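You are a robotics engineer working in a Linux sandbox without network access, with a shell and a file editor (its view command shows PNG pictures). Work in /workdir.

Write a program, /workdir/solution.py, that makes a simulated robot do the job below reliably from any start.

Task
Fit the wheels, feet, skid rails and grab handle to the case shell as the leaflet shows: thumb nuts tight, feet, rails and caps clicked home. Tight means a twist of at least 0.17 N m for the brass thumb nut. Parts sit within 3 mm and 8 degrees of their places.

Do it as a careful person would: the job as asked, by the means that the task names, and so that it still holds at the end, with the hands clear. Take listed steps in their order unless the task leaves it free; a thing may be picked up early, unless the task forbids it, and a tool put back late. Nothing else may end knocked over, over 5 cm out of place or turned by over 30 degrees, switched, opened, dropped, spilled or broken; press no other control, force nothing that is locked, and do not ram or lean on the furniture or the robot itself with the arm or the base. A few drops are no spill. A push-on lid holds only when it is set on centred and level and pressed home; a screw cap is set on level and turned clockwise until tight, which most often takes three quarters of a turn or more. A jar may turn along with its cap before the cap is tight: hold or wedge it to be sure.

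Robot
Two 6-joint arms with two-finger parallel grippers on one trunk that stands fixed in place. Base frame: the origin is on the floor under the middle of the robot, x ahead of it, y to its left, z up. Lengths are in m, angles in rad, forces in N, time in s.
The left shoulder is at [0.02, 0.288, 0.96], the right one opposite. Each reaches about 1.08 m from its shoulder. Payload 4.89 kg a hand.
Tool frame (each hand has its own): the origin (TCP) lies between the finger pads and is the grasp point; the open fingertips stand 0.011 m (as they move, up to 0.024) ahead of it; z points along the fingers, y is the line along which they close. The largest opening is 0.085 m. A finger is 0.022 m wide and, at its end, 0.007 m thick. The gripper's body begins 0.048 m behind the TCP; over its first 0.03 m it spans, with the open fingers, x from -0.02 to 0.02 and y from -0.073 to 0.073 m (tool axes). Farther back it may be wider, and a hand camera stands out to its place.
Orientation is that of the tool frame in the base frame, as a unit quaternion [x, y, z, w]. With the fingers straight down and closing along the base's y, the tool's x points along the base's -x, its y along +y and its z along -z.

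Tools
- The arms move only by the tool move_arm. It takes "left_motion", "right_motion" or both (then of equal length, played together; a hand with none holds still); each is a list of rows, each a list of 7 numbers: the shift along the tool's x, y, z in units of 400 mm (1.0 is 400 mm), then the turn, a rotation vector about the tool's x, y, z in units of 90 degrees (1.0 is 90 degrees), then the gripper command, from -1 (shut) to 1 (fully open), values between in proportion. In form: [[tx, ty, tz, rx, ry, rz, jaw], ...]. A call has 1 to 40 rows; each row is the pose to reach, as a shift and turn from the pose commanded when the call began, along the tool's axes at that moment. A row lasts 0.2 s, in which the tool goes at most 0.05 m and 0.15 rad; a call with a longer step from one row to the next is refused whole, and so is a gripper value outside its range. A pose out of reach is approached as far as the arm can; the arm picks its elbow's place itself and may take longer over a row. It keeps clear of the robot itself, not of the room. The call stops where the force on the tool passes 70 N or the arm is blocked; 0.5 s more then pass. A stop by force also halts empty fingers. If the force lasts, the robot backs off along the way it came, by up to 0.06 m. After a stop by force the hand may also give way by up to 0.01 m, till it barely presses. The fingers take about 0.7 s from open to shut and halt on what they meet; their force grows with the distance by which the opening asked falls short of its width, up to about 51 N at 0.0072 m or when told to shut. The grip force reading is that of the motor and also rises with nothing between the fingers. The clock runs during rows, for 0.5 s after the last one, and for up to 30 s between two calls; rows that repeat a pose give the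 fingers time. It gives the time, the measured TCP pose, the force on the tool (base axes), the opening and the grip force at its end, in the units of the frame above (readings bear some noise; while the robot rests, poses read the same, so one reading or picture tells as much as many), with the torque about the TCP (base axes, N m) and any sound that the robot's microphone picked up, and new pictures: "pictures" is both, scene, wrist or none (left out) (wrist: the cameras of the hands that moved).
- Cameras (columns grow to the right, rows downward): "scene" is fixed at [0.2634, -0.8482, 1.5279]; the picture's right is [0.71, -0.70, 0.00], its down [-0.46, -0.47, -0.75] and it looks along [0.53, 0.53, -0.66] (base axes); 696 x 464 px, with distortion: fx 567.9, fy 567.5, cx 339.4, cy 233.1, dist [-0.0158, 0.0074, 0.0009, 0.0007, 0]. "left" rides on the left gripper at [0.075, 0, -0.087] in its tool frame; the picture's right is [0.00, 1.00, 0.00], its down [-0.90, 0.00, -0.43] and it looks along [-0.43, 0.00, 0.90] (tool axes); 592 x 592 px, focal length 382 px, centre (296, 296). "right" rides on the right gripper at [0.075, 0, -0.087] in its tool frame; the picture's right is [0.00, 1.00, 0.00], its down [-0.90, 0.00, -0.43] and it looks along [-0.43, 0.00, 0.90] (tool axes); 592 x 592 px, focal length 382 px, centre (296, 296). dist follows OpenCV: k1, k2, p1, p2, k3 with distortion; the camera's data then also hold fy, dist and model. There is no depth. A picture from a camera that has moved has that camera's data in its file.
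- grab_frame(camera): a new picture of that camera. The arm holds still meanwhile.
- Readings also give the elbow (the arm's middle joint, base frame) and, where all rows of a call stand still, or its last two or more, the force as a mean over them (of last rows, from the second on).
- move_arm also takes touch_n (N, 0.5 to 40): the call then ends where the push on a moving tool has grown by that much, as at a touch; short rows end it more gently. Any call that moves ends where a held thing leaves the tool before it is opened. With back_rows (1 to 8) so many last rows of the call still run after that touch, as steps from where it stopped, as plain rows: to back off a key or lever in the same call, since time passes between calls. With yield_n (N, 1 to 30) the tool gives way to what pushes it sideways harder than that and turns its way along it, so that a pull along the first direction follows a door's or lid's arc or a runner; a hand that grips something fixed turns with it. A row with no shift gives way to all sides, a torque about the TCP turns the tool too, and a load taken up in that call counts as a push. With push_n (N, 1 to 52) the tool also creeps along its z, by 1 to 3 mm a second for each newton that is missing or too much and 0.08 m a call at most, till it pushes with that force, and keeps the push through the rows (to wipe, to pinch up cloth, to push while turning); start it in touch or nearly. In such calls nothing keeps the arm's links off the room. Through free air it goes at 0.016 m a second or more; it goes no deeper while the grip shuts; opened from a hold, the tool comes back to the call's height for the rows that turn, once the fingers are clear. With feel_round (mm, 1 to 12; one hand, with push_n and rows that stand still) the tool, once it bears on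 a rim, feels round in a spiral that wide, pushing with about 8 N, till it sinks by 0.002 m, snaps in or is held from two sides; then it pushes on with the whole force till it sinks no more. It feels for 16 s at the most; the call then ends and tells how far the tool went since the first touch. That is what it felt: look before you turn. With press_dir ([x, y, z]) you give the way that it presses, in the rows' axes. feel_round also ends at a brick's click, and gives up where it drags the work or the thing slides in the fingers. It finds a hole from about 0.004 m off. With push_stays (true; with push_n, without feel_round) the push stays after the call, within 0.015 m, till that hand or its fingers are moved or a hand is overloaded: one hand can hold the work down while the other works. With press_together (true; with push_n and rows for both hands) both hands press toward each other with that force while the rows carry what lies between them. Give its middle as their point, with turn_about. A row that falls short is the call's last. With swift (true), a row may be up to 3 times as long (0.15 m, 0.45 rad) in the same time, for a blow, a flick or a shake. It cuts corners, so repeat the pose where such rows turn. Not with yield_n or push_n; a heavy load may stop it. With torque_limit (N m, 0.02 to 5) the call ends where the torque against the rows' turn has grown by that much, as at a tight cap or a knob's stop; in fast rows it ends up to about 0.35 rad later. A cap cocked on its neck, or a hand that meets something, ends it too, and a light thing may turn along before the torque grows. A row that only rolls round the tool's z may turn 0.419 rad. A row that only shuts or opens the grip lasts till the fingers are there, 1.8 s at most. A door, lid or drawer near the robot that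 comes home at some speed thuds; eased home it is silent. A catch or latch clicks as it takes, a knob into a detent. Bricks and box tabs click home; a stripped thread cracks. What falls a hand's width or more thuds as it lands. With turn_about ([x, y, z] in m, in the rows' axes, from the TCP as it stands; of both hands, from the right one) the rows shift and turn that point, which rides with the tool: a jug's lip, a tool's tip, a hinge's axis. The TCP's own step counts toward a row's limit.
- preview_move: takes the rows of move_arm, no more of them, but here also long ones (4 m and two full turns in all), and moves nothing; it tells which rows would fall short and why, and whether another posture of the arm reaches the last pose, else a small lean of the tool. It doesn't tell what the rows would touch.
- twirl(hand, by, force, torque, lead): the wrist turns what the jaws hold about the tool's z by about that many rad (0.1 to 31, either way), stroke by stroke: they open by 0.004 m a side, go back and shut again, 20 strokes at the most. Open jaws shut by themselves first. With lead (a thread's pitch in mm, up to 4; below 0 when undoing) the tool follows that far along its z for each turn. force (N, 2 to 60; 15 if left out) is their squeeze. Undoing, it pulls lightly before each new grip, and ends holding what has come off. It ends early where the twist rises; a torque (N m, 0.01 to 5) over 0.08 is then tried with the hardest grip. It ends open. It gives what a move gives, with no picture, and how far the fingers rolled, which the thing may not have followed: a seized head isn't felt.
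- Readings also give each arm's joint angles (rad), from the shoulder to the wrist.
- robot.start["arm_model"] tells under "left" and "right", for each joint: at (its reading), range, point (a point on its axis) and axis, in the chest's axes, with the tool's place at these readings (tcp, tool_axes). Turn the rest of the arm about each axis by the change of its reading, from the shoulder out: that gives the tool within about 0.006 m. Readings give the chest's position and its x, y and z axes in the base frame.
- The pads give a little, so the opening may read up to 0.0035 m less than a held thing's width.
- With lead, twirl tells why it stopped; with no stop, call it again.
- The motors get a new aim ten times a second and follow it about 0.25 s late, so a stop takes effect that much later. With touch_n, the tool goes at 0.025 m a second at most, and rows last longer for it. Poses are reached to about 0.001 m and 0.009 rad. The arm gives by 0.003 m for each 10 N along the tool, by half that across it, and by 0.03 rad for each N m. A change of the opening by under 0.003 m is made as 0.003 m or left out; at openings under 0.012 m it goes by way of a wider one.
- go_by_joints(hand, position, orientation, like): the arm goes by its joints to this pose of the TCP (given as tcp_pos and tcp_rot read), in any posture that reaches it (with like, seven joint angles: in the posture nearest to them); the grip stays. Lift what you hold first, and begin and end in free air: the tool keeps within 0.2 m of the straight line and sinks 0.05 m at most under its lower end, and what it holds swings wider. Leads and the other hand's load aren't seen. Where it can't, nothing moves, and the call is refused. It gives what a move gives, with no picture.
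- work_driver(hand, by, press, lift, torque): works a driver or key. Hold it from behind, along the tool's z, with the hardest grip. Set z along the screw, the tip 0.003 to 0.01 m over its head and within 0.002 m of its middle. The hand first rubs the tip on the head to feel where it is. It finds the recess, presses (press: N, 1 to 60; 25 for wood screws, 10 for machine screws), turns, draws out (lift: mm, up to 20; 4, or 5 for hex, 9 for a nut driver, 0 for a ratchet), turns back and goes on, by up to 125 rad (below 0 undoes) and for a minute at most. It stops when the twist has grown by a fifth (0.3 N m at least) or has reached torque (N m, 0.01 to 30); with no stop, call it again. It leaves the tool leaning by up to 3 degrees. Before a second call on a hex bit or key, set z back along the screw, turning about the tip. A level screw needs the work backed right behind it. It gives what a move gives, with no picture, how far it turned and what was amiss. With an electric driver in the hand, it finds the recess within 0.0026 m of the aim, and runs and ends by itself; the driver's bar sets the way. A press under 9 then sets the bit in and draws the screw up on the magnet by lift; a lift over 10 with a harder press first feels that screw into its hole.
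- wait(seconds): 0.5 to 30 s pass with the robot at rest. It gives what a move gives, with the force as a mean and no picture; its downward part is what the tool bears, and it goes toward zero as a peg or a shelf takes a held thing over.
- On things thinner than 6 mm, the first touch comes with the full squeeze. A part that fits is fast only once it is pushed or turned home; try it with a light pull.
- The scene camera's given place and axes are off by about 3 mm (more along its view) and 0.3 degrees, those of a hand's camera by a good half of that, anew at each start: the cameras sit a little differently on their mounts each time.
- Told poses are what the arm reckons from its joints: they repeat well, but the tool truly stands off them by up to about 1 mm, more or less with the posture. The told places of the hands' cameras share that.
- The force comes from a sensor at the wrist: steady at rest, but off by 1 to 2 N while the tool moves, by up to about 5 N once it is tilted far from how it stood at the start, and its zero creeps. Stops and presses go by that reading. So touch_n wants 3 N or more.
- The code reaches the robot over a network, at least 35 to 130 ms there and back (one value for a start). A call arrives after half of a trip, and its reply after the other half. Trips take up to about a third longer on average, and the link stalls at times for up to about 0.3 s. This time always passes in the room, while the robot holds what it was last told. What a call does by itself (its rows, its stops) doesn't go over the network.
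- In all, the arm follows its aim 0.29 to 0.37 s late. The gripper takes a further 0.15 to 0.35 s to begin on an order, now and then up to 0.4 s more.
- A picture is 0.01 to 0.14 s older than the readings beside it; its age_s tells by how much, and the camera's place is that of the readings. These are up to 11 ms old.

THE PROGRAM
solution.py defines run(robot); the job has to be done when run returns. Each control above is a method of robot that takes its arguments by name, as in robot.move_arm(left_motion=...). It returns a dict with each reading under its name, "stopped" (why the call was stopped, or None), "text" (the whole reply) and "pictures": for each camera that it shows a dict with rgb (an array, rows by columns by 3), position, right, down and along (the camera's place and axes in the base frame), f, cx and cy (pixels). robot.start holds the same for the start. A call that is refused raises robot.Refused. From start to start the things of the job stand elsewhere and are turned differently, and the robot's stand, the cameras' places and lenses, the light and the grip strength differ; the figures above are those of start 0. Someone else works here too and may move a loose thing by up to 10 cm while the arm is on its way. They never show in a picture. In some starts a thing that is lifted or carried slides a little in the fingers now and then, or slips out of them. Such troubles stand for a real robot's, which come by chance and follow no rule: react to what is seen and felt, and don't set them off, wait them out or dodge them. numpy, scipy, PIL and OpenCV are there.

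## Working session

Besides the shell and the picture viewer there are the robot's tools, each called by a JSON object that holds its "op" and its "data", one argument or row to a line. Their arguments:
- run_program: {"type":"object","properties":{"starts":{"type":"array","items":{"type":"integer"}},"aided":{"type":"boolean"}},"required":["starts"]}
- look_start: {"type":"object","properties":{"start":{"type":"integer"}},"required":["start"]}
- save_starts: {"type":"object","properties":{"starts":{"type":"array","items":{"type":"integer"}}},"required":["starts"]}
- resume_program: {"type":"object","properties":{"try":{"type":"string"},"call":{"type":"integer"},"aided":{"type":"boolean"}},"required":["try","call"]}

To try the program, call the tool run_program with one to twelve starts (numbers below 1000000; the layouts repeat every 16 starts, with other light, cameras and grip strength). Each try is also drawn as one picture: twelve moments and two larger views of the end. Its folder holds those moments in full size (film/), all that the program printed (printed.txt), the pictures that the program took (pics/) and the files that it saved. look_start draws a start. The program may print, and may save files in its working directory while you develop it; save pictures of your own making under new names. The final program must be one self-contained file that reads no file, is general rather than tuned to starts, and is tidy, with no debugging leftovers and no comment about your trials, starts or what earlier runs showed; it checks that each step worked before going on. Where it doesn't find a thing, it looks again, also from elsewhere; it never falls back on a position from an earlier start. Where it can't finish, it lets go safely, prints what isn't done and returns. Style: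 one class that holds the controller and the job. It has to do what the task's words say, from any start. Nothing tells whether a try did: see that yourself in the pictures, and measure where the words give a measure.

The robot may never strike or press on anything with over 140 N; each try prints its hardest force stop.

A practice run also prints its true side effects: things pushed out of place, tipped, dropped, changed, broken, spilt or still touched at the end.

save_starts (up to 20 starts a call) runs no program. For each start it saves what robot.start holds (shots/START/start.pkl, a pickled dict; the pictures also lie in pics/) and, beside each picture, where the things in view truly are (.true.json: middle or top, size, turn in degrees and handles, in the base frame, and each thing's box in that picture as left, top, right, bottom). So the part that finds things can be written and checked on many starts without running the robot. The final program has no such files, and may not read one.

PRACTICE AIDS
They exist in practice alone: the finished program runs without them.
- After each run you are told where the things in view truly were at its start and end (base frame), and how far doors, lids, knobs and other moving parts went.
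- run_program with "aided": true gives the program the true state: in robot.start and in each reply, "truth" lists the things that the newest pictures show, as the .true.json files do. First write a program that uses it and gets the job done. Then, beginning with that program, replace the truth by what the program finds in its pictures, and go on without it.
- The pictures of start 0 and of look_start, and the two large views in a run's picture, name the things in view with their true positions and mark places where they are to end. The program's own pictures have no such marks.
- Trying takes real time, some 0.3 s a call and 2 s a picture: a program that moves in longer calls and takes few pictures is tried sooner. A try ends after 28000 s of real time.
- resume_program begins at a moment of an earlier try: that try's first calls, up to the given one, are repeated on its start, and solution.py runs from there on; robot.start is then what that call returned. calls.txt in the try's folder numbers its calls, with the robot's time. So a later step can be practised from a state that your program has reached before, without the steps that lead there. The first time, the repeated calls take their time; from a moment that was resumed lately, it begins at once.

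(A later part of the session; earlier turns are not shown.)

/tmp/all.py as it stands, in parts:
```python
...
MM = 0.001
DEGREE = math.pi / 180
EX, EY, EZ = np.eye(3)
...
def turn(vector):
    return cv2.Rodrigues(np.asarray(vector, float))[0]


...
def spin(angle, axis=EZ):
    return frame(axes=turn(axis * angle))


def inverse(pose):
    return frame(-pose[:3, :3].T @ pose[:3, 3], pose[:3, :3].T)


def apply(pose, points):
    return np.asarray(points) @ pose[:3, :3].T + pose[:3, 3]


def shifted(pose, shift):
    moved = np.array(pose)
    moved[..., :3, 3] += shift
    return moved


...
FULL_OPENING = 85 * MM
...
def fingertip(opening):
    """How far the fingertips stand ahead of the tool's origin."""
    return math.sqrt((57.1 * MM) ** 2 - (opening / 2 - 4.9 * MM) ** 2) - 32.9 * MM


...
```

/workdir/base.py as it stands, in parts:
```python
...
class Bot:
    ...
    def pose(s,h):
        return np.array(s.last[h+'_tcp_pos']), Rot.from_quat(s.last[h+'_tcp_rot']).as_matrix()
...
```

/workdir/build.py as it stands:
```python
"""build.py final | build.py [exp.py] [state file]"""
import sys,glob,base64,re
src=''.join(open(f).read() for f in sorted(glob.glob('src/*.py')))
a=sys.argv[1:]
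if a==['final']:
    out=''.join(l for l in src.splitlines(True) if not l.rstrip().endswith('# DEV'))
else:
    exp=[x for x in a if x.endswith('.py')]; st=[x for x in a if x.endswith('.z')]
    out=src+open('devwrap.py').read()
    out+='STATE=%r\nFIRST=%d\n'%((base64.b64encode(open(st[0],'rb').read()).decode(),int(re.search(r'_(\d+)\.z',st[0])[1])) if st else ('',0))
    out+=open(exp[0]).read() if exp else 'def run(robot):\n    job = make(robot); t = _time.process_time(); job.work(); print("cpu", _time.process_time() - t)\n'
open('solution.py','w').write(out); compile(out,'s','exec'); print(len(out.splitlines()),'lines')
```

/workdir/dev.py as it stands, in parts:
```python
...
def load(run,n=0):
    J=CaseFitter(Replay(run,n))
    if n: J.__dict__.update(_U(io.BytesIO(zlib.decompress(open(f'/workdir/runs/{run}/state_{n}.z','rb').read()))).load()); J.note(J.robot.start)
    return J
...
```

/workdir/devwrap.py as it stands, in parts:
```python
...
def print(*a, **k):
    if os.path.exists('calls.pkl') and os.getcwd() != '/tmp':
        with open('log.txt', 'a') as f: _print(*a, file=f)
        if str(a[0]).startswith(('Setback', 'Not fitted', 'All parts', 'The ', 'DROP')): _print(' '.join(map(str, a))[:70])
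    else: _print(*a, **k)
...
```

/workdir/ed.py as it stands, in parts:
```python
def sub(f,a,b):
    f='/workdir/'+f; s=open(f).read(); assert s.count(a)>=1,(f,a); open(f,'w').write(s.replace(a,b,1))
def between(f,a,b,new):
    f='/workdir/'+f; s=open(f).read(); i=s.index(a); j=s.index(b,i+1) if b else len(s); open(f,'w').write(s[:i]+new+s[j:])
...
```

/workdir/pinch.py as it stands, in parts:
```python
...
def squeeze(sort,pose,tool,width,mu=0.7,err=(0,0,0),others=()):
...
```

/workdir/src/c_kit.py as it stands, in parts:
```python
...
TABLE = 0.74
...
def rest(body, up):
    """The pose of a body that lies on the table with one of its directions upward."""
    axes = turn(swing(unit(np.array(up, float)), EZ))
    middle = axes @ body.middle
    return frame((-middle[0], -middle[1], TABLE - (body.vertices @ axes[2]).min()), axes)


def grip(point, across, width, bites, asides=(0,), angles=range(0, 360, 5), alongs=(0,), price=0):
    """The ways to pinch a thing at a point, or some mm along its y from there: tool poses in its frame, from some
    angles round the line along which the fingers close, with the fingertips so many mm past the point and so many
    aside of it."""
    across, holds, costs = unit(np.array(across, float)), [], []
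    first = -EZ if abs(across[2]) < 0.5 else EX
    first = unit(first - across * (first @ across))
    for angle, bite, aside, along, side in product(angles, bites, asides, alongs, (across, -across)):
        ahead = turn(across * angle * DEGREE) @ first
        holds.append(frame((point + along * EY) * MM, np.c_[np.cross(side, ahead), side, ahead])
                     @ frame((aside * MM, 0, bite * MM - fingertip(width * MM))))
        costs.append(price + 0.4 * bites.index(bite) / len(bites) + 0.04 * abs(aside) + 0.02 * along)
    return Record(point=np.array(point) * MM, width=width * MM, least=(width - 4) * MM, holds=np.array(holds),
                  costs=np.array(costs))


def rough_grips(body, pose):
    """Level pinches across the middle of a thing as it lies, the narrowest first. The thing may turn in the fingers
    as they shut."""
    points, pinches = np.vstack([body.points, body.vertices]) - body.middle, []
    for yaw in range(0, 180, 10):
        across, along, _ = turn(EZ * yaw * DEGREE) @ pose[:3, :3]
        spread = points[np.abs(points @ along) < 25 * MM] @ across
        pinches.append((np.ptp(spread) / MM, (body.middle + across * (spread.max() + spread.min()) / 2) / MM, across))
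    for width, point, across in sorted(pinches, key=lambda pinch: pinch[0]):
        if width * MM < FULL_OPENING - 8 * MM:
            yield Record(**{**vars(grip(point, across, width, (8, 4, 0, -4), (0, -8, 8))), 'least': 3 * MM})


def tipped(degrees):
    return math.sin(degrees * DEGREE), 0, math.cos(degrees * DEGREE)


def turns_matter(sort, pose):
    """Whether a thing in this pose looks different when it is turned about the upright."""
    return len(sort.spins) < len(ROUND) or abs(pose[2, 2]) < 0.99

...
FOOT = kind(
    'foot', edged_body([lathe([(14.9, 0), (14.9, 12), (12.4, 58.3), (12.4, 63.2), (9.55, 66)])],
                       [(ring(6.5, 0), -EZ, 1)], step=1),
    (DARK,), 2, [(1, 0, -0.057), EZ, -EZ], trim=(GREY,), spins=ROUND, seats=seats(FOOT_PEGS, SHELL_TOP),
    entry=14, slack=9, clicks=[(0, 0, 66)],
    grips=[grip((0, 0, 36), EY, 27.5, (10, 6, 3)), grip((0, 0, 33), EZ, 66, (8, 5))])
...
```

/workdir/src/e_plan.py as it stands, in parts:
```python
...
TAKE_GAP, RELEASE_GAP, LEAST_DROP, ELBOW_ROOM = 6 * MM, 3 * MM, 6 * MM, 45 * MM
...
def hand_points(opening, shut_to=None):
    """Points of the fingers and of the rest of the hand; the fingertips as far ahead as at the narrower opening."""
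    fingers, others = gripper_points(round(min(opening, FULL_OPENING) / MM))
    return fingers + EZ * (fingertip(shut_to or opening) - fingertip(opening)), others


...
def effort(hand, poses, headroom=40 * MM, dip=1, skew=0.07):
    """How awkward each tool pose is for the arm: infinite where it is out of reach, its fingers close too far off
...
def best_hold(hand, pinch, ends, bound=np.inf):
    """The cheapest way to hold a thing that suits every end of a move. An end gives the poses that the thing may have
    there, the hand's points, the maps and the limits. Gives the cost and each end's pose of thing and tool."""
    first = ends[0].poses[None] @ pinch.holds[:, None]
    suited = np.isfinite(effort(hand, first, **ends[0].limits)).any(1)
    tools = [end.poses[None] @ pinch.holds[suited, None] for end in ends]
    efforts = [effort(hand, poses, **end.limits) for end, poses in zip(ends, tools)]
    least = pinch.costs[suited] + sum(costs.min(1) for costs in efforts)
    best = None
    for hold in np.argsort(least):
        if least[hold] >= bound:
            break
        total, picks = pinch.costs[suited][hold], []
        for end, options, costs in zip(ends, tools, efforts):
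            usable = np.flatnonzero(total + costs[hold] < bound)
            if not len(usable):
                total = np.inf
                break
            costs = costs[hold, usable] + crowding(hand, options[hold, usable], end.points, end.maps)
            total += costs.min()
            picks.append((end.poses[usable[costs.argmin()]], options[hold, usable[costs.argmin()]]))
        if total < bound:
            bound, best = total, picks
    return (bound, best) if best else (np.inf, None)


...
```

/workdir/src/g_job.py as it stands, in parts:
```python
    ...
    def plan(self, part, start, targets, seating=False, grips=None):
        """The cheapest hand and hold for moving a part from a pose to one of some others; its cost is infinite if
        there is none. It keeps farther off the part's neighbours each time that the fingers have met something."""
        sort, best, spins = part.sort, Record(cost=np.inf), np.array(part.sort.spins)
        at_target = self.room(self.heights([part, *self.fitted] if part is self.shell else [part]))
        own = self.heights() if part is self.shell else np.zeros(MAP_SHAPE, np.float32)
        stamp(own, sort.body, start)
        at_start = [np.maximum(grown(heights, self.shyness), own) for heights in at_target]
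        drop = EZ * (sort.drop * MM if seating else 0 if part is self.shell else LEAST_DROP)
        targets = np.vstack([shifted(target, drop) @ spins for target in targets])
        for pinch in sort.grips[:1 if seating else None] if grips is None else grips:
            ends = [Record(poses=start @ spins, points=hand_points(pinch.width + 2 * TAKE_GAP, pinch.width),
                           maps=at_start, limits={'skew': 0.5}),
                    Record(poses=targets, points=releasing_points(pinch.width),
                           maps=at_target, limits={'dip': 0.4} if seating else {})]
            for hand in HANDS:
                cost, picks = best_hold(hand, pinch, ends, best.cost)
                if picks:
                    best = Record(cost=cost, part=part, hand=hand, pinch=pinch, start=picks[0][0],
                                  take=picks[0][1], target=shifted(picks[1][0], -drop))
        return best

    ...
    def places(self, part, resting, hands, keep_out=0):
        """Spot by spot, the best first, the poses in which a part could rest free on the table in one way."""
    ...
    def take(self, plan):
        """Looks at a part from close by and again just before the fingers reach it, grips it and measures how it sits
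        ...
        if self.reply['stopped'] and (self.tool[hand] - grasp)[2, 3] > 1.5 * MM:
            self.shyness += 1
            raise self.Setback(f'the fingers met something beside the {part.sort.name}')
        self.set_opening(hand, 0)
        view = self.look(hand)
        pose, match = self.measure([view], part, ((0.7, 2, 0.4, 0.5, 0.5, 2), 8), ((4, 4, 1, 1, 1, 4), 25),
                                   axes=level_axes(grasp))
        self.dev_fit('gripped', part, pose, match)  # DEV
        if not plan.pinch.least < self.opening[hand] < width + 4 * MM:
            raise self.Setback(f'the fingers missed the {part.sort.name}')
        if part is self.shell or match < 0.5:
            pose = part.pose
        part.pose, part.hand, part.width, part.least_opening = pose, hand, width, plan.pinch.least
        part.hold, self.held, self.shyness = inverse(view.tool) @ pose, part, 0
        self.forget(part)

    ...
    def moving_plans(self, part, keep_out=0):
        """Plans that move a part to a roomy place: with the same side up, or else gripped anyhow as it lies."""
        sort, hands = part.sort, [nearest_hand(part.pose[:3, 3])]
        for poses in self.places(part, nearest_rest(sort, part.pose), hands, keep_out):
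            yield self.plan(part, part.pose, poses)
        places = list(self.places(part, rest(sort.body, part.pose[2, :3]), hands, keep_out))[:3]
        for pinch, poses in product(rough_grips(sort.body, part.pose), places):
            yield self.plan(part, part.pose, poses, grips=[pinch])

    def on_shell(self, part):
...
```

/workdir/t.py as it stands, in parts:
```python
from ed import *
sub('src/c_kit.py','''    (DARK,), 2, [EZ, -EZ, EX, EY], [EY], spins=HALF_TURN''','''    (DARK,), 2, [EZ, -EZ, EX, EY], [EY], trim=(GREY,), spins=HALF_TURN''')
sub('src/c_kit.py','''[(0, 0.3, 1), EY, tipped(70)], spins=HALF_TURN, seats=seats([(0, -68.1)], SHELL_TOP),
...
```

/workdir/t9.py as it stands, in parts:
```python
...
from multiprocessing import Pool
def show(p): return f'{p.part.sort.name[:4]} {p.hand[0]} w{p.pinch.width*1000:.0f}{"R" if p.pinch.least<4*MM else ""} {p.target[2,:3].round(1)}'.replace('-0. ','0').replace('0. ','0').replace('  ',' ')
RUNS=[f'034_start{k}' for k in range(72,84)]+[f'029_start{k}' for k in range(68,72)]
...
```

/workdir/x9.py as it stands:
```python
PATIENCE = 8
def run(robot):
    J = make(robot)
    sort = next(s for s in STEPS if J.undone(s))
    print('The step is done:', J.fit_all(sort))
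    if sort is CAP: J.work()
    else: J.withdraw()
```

```bash
cd /workdir && cat > e.py <<'EOF'
from ed import *
K='src/c_kit.py'; G='src/g_job.py'; P='src/e_plan.py'
sub(K,'''    return Record(point=np.array(point) * MM, width=width * MM, least=(width - 4) * MM, holds=np.array(holds),
                  costs=np.array(costs))
''','''    return Record(point=np.array(point) * MM, width=width * MM, rough=False, holds=np.array(holds),
                  costs=np.array(costs))
''')
between(K,'def rough_grips(','def tipped(','''def rough_grips(body, pose):
    """Level pinches across a thing as it lies. It may turn in the fingers as they shut, so narrow and deep ones near
    its middle cost least."""
    points, pinches = np.vstack([body.points, body.vertices]) / MM, []
    ways = [turn(EZ * yaw * DEGREE) @ pose[:3, :3] for yaw in range(0, 180, 10)]
    narrow, lengthwise, _ = min(ways, key=lambda way: np.ptp(points @ way[0]))
    breadth, length = np.ptp(points @ narrow), np.ptp(points @ lengthwise)
    for way, shift in product(ways, {round(share * (length - breadth)) for share in (0, -0.25, 0.25, -0.5, 0.5)}):
        centre = body.middle / MM + shift * lengthwise
        across, along, up = way @ (points - centre).T
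        passed, pinched = across[np.abs(along) < 25], up[np.abs(along) < 8]
        if len(pinched) and np.ptp(passed) < FULL_OPENING / MM - 8:
            point = centre + np.array([passed.min() + passed.max(), 0, pinched.min() + pinched.max()]) / 2 @ way
            pinch = grip(point, way[0], np.ptp(passed), (8, 4, 0, -4), (0, -8, 8))
            pinch.rough, pinch.costs = True, 3 * pinch.costs + 0.04 * np.ptp(passed) + 0.03 * abs(shift)
            pinches.append(pinch)
    return sorted(pinches, key=lambda pinch: pinch.costs.min())


''')
sub(G,'''            ends = [Record(poses=start @ spins, points=hand_points(pinch.width + 2 * TAKE_GAP, pinch.width),
                           maps=at_start, limits={'skew': 0.5}),
''','''            ends = [Record(poses=start[None] if pinch.rough else start @ spins, maps=at_start, limits={'skew': 0.5},
                           points=hand_points(pinch.width + 2 * TAKE_GAP, pinch.width)),
''')
sub(G,'''        if not plan.pinch.least < self.opening[hand] < width + 4 * MM:
''','''        least = 3 * MM if plan.pinch.rough else width - 4 * MM
        if not least < self.opening[hand] < width + 4 * MM:
''')
sub(G,"pose, hand, width, plan.pinch.least","pose, hand, width, least")
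sub(G,'''        places = list(self.places(part, rest(sort.body, part.pose[2, :3]), hands, keep_out))[:3]
        for pinch, poses in product(rough_grips(sort.body, part.pose), places):
            yield self.plan(part, part.pose, poses, grips=[pinch])
''','''        pinches = rough_grips(sort.body, part.pose)
        for poses in list(self.places(part, rest(sort.body, part.pose[2, :3]), hands, keep_out))[:3]:
            yield self.plan(part, part.pose, poses, grips=pinches)
''')
sub(P,'''    suited = np.isfinite(effort(hand, first, **ends[0].limits)).any(1)
''','''    suited = pinch.costs + effort(hand, first, **ends[0].limits).min(1) < bound
''')
sub('t9.py','p.pinch.least<4*MM','p.pinch.rough')
EOF
python e.py && cat > q.py <<'EOF'
from dev import *
from pinch import squeeze
from multiprocessing import Pool
J=load('034_start77',411); J.shyness=0; J.used_spots=[]; J.dev=lambda *a:None
foot=[p for p in J.loose if p.sort is FOOT][0]; pose0=foot.pose
def one(a):
    x,y,yaw=a
    foot.pose=shifted(spin(yaw*DEGREE)@FOOT.comes,(x,y,0)) if yaw is not None else pose0
    t=time.time()
    for p in J.moving_plans(foot):
        if np.isfinite(p.cost):
            off=math.degrees(math.asin(min(abs(p.take[:3,1]@foot.pose[:3,2]),1)))
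            tip=apply(inverse(foot.pose)@p.take,EZ*fingertip(p.pinch.width))
            res=[squeeze(FOOT,foot.pose,p.take,p.pinch.width,mu,err) for mu,err in ((0.5,(0,0,0)),(1.0,(0.001,0,0.001)),(0.8,(-0.001,0.001,0.001)))]
            return f'{a} {p.hand} {"R" if p.pinch.rough else "-"} c{p.cost:.1f} w{p.pinch.width*1000:.0f} off{off:.0f} lean{math.degrees(math.acos(-p.take[2,2])):.0f} skew{p.take[2,1]:.2f} tip z{(apply(p.take,EZ*fingertip(p.pinch.width))[2]-TABLE)*1000:.0f} along{tip[2]*1000:.0f} '+' '.join(f'{"ok" if r[0] else "FAIL"}/{r[1]*1000:.0f}/{r[2]:.0f}' for r in res)+f' {time.time()-t:.0f}s'
    return f'{a} none {time.time()-t:.0f}s'
if __name__=='__main__':
    cases=[(0,0,None)]+[(x,-0.13,yaw) for x in (1.05,1.076,1.10) for yaw in range(0,180,22)]
    with Pool(2) as p:
        for r in p.imap(one,cases): print(r,flush=True)
EOF
python q.py
```

```text
(0, 0, None) right R c5.4 w67 off52 lean38 skew0.00 tip z9 along28 ok/20/51 ok/14/28 ok/17/35 9s
(1.05, -0.13, 0) right - c2.2 w28 off0 lean33 skew0.00 tip z9 along33 ok/0/0 ok/0/0 ok/1/1 0s
(1.05, -0.13, 22) right - c1.9 w28 off0 lean28 skew0.00 tip z9 along33 ok/0/0 ok/0/0 ok/1/1 0s
(1.05, -0.13, 44) right - c1.8 w28 off0 lean33 skew-0.00 tip z9 along33 ok/0/0 ok/1/0 ok/2/2 0s
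(1.05, -0.13, 66) right R c3.7 w40 off16 lean33 skew-0.00 tip z7 along37 ok/0/15 ok/3/15 ok/2/15 9s
(1.05, -0.13, 88) right - c1.8 w66 off90 lean35 skew0.06 tip z10 along33 ok/0/0 ok/0/0 ok/1/0 0s
(1.05, -0.13, 110) right - c1.7 w66 off90 lean30 skew0.06 tip z10 along33 ok/0/0 ok/0/0 ok/1/0 0s
(1.05, -0.13, 132) right R c3.8 w67 off86 lean35 skew0.00 tip z9 along33 ok/0/3 ok/0/3 ok/2/3 9s
(1.05, -0.13, 154) right R c3.7 w39 off16 lean32 skew0.00 tip z9 along20 ok/4/16 ok/4/16 ok/6/16 8s
(1.05, -0.13, 176) right - c2.6 w28 off0 lean37 skew-0.00 tip z9 along40 ok/0/0 ok/0/0 ok/1/2 0s
(1.076, -0.13, 0) right R c4.2 w28 off0 lean33 skew-0.00 tip z10 along50 ok/0/1 ok/0/1 ok/1/1 8s
(1.076, -0.13, 22) right - c2.8 w28 off0 lean38 skew0.00 tip z9 along33 ok/0/0 ok/1/0 ok/1/1 0s
(1.076, -0.13, 44) right - c3.0 w28 off0 lean43 skew0.00 tip z12 along34 ok/0/1 ok/1/1 ok/1/2 0s
(1.076, -0.13, 66) right R c4.8 w45 off26 lean39 skew0.00 tip z10 along46 ok/5/26 ok/6/25 ok/6/27 7s
(1.076, -0.13, 88) right R c5.5 w69 off58 lean42 skew0.00 tip z8 along32 ok/0/3 ok/1/3 ok/1/4 8s
(1.076, -0.13, 110) right R c4.7 w67 off87 lean40 skew-0.00 tip z12 along33 ok/0/3 ok/0/3 ok/2/3 8s
(1.076, -0.13, 132) right R c4.7 w67 off86 lean50 skew0.00 tip z10 along33 ok/0/3 ok/0/3 ok/2/3 7s
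(1.076, -0.13, 154) right R c4.7 w39 off16 lean42 skew0.00 tip z9 along21 ok/4/16 ok/3/16 ok/5/16 8s
(1.076, -0.13, 176) right R c4.4 w31 off4 lean37 skew0.00 tip z9 along20 ok/2/4 ok/2/4 ok/3/4 8s
(1.1, -0.13, 0) right R c5.5 w47 off30 lean44 skew-0.00 tip z11 along46 ok/7/30 ok/6/28 ok/8/29 7s
(1.1, -0.13, 22) right R c4.8 w32 off8 lean43 skew-0.00 tip z11 along49 ok/1/8 ok/1/7 ok/2/7 7s
(1.1, -0.13, 44) right R c5.0 w36 off14 lean43 skew0.00 tip z11 along48 ok/3/14 ok/2/14 ok/2/16 7s
(1.1, -0.13, 66) right R c6.2 w54 off36 lean48 skew0.00 tip z11 along42 ok/9/36 ok/9/34 ok/9/34 7s
(1.1, -0.13, 88) right R c7.3 w69 off58 lean47 skew0.00 tip z17 along38 FAIL/27/10 FAIL/20/180 FAIL/28/15 7s
(1.1, -0.13, 110) right R c7.8 w69 off79 lean56 skew-0.00 tip z18 along33 ok/1/3 ok/1/3 ok/1/2 7s
(1.1, -0.13, 132) right R c7.6 w70 off78 lean54 skew0.00 tip z18 along31 FAIL/33/8 FAIL/32/13 FAIL/32/14 7s
(1.1, -0.13, 154) right R c7.4 w64 off46 lean43 skew-0.00 tip z18 along22 FAIL/14/164 ok/13/12 FAIL/12/41 7s
(1.1, -0.13, 176) right R c5.7 w45 off24 lean41 skew0.00 tip z12 along18 ok/7/27 ok/2/20 ok/3/20 7s
```

```bash
cd /workdir && python build.py x9.py runs/034_start77/state_411.z && (timeout 3000 python t9.py 5000 160 > /tmp/fuzz_new.txt 2>&1 &)
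```

```text
2118 lines
```

{"op": "resume_program", "data": {
  "try": "034_start77",
  "call": 411
}}

```text
start 77: the program ran to its end; ended at 1388 s after 62 calls; force stops 0; side effects: none; picture: runs/048_start77/film.png
truly, at the start (base frame, m): teal case shell middle [0.866, -0.052, 0.785], turned -93.0 degrees; black wheel housing middle [0.792, 0.167, 0.759], turned -84.0 degrees; orange case wheel middle [0.994, -0.316, 0.78], turned 174.0 degrees; grey axle keeper middle [1.013, 0.287, 0.759], turned -84.0 degrees; black wheel housing middle [0.815, 0.247, 0.759], turned -83.0 degrees; orange case wheel middle [0.984, -0.406, 0.78], turned 174.0 degrees; grey axle keeper middle [1.023, 0.197, 0.759], turned -84.0 degrees; black grab handle middle [0.705, -0.374, 0.757], turned 100.0 degrees; black case foot middle [0.702, -0.167, 0.754], turned 32.0 degrees; grey skid rail middle [0.745, 0.4, 0.748], turned -87.0 degrees; red handle cap middle [0.807, -0.53, 0.747], turned 175.0 degrees; black case foot middle [1.076, -0.13, 0.754], turned 83.0 degrees; grey skid rail middle [0.813, 0.314, 0.748], turned -94.0 degrees; red handle cap middle [0.761, -0.504, 0.747], turned 53.0 degrees; brass thumb nut middle [0.717, 0.027, 0.746], turned -167.0 degrees; brass thumb nut middle [0.846, -0.41, 0.746], turned 44.0 degrees
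truly, at the end (base frame, m): teal case shell middle [0.768, -0.012, 0.785], turned -95.0 degrees; black wheel housing middle [0.784, -0.149, 0.799], turned -95.0 degrees; orange case wheel middle [0.809, 0.119, 0.814], turned 175.0 degrees; grey axle keeper middle [0.807, 0.119, 0.821], turned -95.0 degrees; black wheel housing middle [0.808, 0.119, 0.799], turned -95.0 degrees; orange case wheel middle [0.784, -0.149, 0.814], turned 175.0 degrees; grey axle keeper middle [0.784, -0.149, 0.821], turned -96.0 degrees; black grab handle middle [0.705, -0.374, 0.757], turned 100.0 degrees; black case foot middle [0.68, -0.14, 0.813], turned 91.0 degrees; grey skid rail middle [0.745, 0.4, 0.748], turned -87.0 degrees; red handle cap middle [0.807, -0.53, 0.747], turned 175.0 degrees; black case foot middle [0.704, 0.129, 0.813], turned -92.0 degrees; grey skid rail middle [0.813, 0.314, 0.748], turned -94.0 degrees; red handle cap middle [0.761, -0.504, 0.747], turned 53.0 degrees; brass thumb nut middle [0.859, 0.115, 0.83], turned -130.0 degrees; brass thumb nut middle [0.756, 0.125, 0.83], turned -116.0 degrees
The step is done: True
```

```bash
cd /workdir && cp final_043.py solution.py; cut -c1-170 runs/048_start77/log.txt | grep -v "move_arm\|   press"; cat /tmp/fuzz_new.txt
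```

```text
[411 0s] shift foot right 5.397 from [ 1.    0.   -0.06] to [ 1.    0.   -0.06] tilt 38.012
[414 1193s] seen foot e0.94 c1.00 [-0.26 -1.39 -0.  ] [-0.    0.    0.11] 
[415 1196s] near foot e0.80 c0.99 [-0.1  -0.15  0.  ] [ 0.   -0.    0.06] 
[416 1199s] down to grasp None 0.146
[417 1202s] gripped foot e0.10 c0.27 [-0.47  0.05 -0.19] [-0.04  0.   -1.04] open 30.8
[419 1210s] in hand foot e0.11 c0.31 [-0.01  0.12  0.08] [ 0.05  0.07 -0.11] open 29.6
[421 1214s] set down foot [ 0.86 -0.29  0.76] [ 1.    0.   -0.06] -1.5 0.796
[426 1231s] identify foot [ 0.82 -0.29  0.75] => 0.79/0.81 [ 0.86 -0.5  -0.06] | 0.64/0.44[-0.8 -0.5  0.3] 0.64/0.44[-0.8 -0.5  0.3]
[426 1231s] identified foot e0.79 c0.81 [0. 0. 0.] [0. 0. 0.] 
[426 1231s] shift foot right 0.012 from [ 1.   -0.   -0.06] to [ 1.    0.   -0.06] tilt 1.738
[428 1254s] seen foot e0.91 c0.97 [ 0.34 -0.04  0.  ] [0.  0.  0.2] 
[429 1256s] near foot e0.81 c0.87 [ 0.07 -0.1   0.  ] [-0.   -0.    0.05] 
[430 1259s] down to grasp None -0.015
[431 1260s] gripped foot e0.69 c0.94 [0.3  0.25 0.33] [ 0.02 -0.    0.35] open 28.5
[432 1265s] in hand foot e0.79 c1.00 [ 0.18 -0.52 -0.1 ] [0.   0.09 0.09] open 28.5
[434 1269s] set down foot [ 0.76 -0.24  0.76] [ 1.    0.   -0.06] -1.5 0.018
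[439 1283s] identify foot [ 0.73 -0.24  0.75] => 0.87/0.89 [ 1.    0.   -0.06] | 0.65/0.48[1.  0.2 0.2] 0.66/0.48[-1.   0.1  0.2]
[439 1283s] identified foot e0.87 c0.89 [0. 0. 0.] [0. 0. 0.] 
[439 1283s] plan foot left 3.161 lean 43.262
[442 1314s] seen foot e0.95 c1.00 [ 0.99  1.75 -0.  ] [ 0.    0.   -0.06] 
[444 1322s] near foot e0.62 c0.82 [-0.88 -0.22  0.  ] [ 0. -0.  0.] 
[445 1325s] down to grasp None -0.579
[446 1327s] gripped foot e0.45 c0.56 [-1.85  0.74  0.02] [-0.02  0.18  0.8 ] open 28.1
[448 1337s] in hand foot e0.90 c0.99 [-0.38  0.42 -0.14] [ 0.31 -0.14  0.02] open 28.1
[449 1342s] shell shell e0.95 c0.99 [0.71 1.62 0.  ] [ 0.   -0.   -0.02] 
[452 1350s] in hand foot e0.86 c0.96 [ 0.22 -0.12  0.12] [-0.1   0.05  0.  ] open 28.1
[454 1352s] off [ 0.51  0.76 15.39]
[455 1354s] down foot stopped in row 6 TOUCH [ 0.22 -0.55  3.15]
[459 1362s] shell shell e0.95 c1.00 [-0.13 -0.13  0.  ] [ 0.   -0.   -0.01] 
[460 1366s] fitted foot e0.83 c0.91 [-0.73 -1.4   2.4 ] [0.03 0.05 0.04] 
[460 1366s] press way foot left (np.float64(-1.3962634015954636), (0, 0, 0)) 0.067
[469 1378s] pressed foot True -0.189
[469 1378s] ===== foot
The step is done: True
FAIL 5042 76/79 wheel up[1. 0. 0.] sh[192. 611. 32.] d1.30: | STUCK no way to bring the wheel to its seat 8s
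FAIL 5048 77/92 wheel up[-0.2 1. 0. ] sh[-18. 562. 32.] d1.33: | STUCK no way to bring the wheel to its seat 10s
FAIL 5089 73/126 wheel up[ 0.3 -0. 1. ] sh[ -12. -347. 19.] d1.12: | STUCK no way to bring the wheel to its seat 4s
FAIL 5108 83/61 wheel up[0.9 0.4 0. ] sh[ -6. 851. 32.] d1.53: | STUCK no way to bring the wheel to its seat 9s
cap 12313121000000002101
foot 01111100101000113
handle 0000121000111020100001
housing 0031100444200000401
keeper 00011100001010001001101
rail 2000312210000203030
thumb nut 120021001010002000101
wheel 1011X1X1110X11X1111
```

```bash
cd /workdir && python build.py final && awk 'length>120' solution.py; python lint.py | grep -v "undefined top"; grep -n "DEV\|self.dev" solution.py; diff final_043.py solution.py; cp solution.py final_049.py
```

```text
2020 lines
unused top ['run']
unused methods ['__init__']
unread attrs ['doubted', 'level']
unknown self attrs set()
unused local colour_match {'row'}
unused local likely_poses {'score'}
354c354
<     return Record(point=np.array(point) * MM, width=width * MM, least=(width - 4) * MM, holds=np.array(holds),
---
>     return Record(point=np.array(point) * MM, width=width * MM, rough=False, holds=np.array(holds),
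359,368c359,374
<     """Level pinches across the middle of a thing as it lies, the narrowest first. The thing may turn in the fingers
<     as they shut."""
<     points, pinches = np.vstack([body.points, body.vertices]) - body.middle, []
<     for yaw in range(0, 180, 10):
<         across, along, _ = turn(EZ * yaw * DEGREE) @ pose[:3, :3]
<         spread = points[np.abs(points @ along) < 25 * MM] @ across
<         pinches.append((np.ptp(spread) / MM, (body.middle + across * (spread.max() + spread.min()) / 2) / MM, across))
<     for width, point, across in sorted(pinches, key=lambda pinch: pinch[0]):
<         if width * MM < FULL_OPENING - 8 * MM:
<             yield Record(**{**vars(grip(point, across, width, (8, 4, 0, -4), (0, -8, 8))), 'least': 3 * MM})
---
>     """Level pinches across a thing as it lies. It may turn in the fingers as they shut, so narrow and deep ones near
>     its middle cost least."""
>     points, pinches = np.vstack([body.points, body.vertices]) / MM, []
>     ways = [turn(EZ * yaw * DEGREE) @ pose[:3, :3] for yaw in range(0, 180, 10)]
>     narrow, lengthwise, _ = min(ways, key=lambda way: np.ptp(points @ way[0]))
>     breadth, length = np.ptp(points @ narrow), np.ptp(points @ lengthwise)
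>     for way, shift in product(ways, {round(share * (length - breadth)) for share in (0, -0.25, 0.25, -0.5, 0.5)}):
>         centre = body.middle / MM + shift * lengthwise
>         across, along, up = way @ (points - centre).T
>         passed, pinched = across[np.abs(along) < 25], up[np.abs(along) < 8]
>         if len(pinched) and np.ptp(passed) < FULL_OPENING / MM - 8:
>             point = centre + np.array([passed.min() + passed.max(), 0, pinched.min() + pinched.max()]) / 2 @ way
>             pinch = grip(point, way[0], np.ptp(passed), (8, 4, 0, -4), (0, -8, 8))
>             pinch.rough, pinch.costs = True, 3 * pinch.costs + 0.04 * np.ptp(passed) + 0.03 * abs(shift)
>             pinches.append(pinch)
>     return sorted(pinches, key=lambda pinch: pinch.costs.min())
896c902
<     suited = np.isfinite(effort(hand, first, **ends[0].limits)).any(1)
---
>     suited = pinch.costs + effort(hand, first, **ends[0].limits).min(1) < bound
1423,1424c1429,1430
<             ends = [Record(poses=start @ spins, points=hand_points(pinch.width + 2 * TAKE_GAP, pinch.width),
<                            maps=at_start, limits={'skew': 0.5}),
---
>             ends = [Record(poses=start[None] if pinch.rough else start @ spins, maps=at_start, limits={'skew': 0.5},
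>                            points=hand_points(pinch.width + 2 * TAKE_GAP, pinch.width)),
1487c1493,1494
<         if not plan.pinch.least < self.opening[hand] < width + 4 * MM:
---
>         least = 3 * MM if plan.pinch.rough else width - 4 * MM
>         if not least < self.opening[hand] < width + 4 * MM:
1491c1498
<         part.pose, part.hand, part.width, part.least_opening = pose, hand, width, plan.pinch.least
---
>         part.pose, part.hand, part.width, part.least_opening = pose, hand, width, least
1548,1549c1555,1556
<         """Lets the held part down onto its seat, trying round about where it stays on top of a peg. A nut can't sink,
<         so it is let down until it stands on the middle of its stud."""
---
>         """Lets the held part down onto its seat, trying round about where it stays on top of a peg or where a nut's
>         thread doesn't catch."""
1555c1562
<         for offset in SEARCH * (sort is not NUT):
---
>         for offset in SEARCH:
1557a1565
>             unloaded = self.reply[hand + '_wrist_force'][2]
1565,1566c1573
<             *aside, height = self.misfit(seat) / MM
<             if height < sort.slack and (sort is not NUT or math.hypot(*aside) < 0.6):
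---
>             if self.misfit(seat)[2] < sort.slack * MM and (sort is not NUT or self.start_thread(unloaded)):
1644,1646c1651,1653
<         places = list(self.places(part, rest(sort.body, part.pose[2, :3]), hands, keep_out))[:3]
<         for pinch, poses in product(rough_grips(sort.body, part.pose), places):
<             yield self.plan(part, part.pose, poses, grips=[pinch])
---
>         pinches = rough_grips(sort.body, part.pose)
>         for poses in list(self.places(part, rest(sort.body, part.pose[2, :3]), hands, keep_out))[:3]:
>             yield self.plan(part, part.pose, poses, grips=pinches)
1756,1758c1763,1778
<     def screw_on(self, nut, free_turns):
<         """Turns the nut between the fingers down till it is tight, briskly for so many turns. A light push in the
<         first stroke makes the thread catch. The open fingers go back high enough to clear the wheel."""
---
>     def start_thread(self, unloaded):
>         """Gives the held nut half a turn under a light push, and tells from the force of a light pull whether the
>         thread has caught. If not, the nut is turned back."""
>         hand, axis = self.held.hand, self.held.hold[:3, 3].tolist()
>         before = self.tool[hand]
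>         self.roll(hand, math.pi, 0.14, (0, 1.5), 4 * (-2.5,), turn_about=axis, torque_limit=0.14)
>         caught = self.reply[hand + '_wrist_force'][2] < unloaded - 2.3
>         if caught:
>             self.roll(hand, 0, 0.14, (2.5,))
>         else:
>             self.roll(hand, -wrist_turn(hand, before, self.tool[hand]), 0.14, turn_about=axis)
>         return caught
> 
>     def screw_on(self, nut, stud, free_turns):
>         """Turns the nut between the fingers down its stud till it is tight, briskly for so many turns. The open fingers
>         go back high enough to clear the wheel."""
1760,1763c1780,1787
<         start, sweep = nut_stroke(hand, self.tool[hand][:2, 3], heading(self.shell.pose))
<         while not (snug and self.tighten(nut)):
<             if turns > 10:
<                 raise self.Setback('the thumb nut does not get tight')
---
>         start, sweep = nut_stroke(hand, stud, heading(self.shell.pose))
>         while turns < 10:
>             self.set_opening(hand, nut.width + 2 * RELEASE_GAP)
>             self.roll(hand, -wrist_turn(hand, start, self.tool[hand]), 0.4, (0, -7, -7), (-7,))
>             self.move(hand, [start])
>             if snug and self.tighten(nut):
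>                 nut.fast = True
>                 return
1766,1769c1790,1791
<             snug = self.roll(hand, sweep - wrist_turn(hand, start, self.tool[hand]), step, (0, 0.5 if turns else 1.5),
<                              torque_limit=0.14)
<             angle = wrist_turn(hand, start, self.tool[hand])
<             turns += angle / (2 * math.pi)
---
>             snug = self.roll(hand, sweep - wrist_turn(hand, start, self.tool[hand]), step, (0, 0.5), torque_limit=0.14)
>             turns += wrist_turn(hand, start, self.tool[hand]) / (2 * math.pi)
1772,1775c1794
<             self.set_opening(hand, nut.width + 2 * RELEASE_GAP)
<             self.roll(hand, -angle, 0.4, (0, -7, -7), (-7,))
<             self.move(hand, [start])
<         nut.fast = True
---
>         raise self.Setback('the thumb nut does not get tight')
1864a1884
>             stud = (self.shell.pose @ part.seat)[:2, 3]
1866,1867c1886,1887
<             self.move(hand, self.way_to(hand, nut_stroke(hand, part.pose[:2, 3], heading(self.shell.pose))[0]))
<             self.screw_on(part, 0)
---
>             self.move(hand, self.way_to(hand, nut_stroke(hand, stud, heading(self.shell.pose))[0]))
>             self.screw_on(part, stud, 0)
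1882c1902
<             self.screw_on(part, height / THREAD_PITCH - 1)
---
>             self.screw_on(part, (self.tool[part.hand] @ part.hold)[:2, 3], height / THREAD_PITCH - 1)
```

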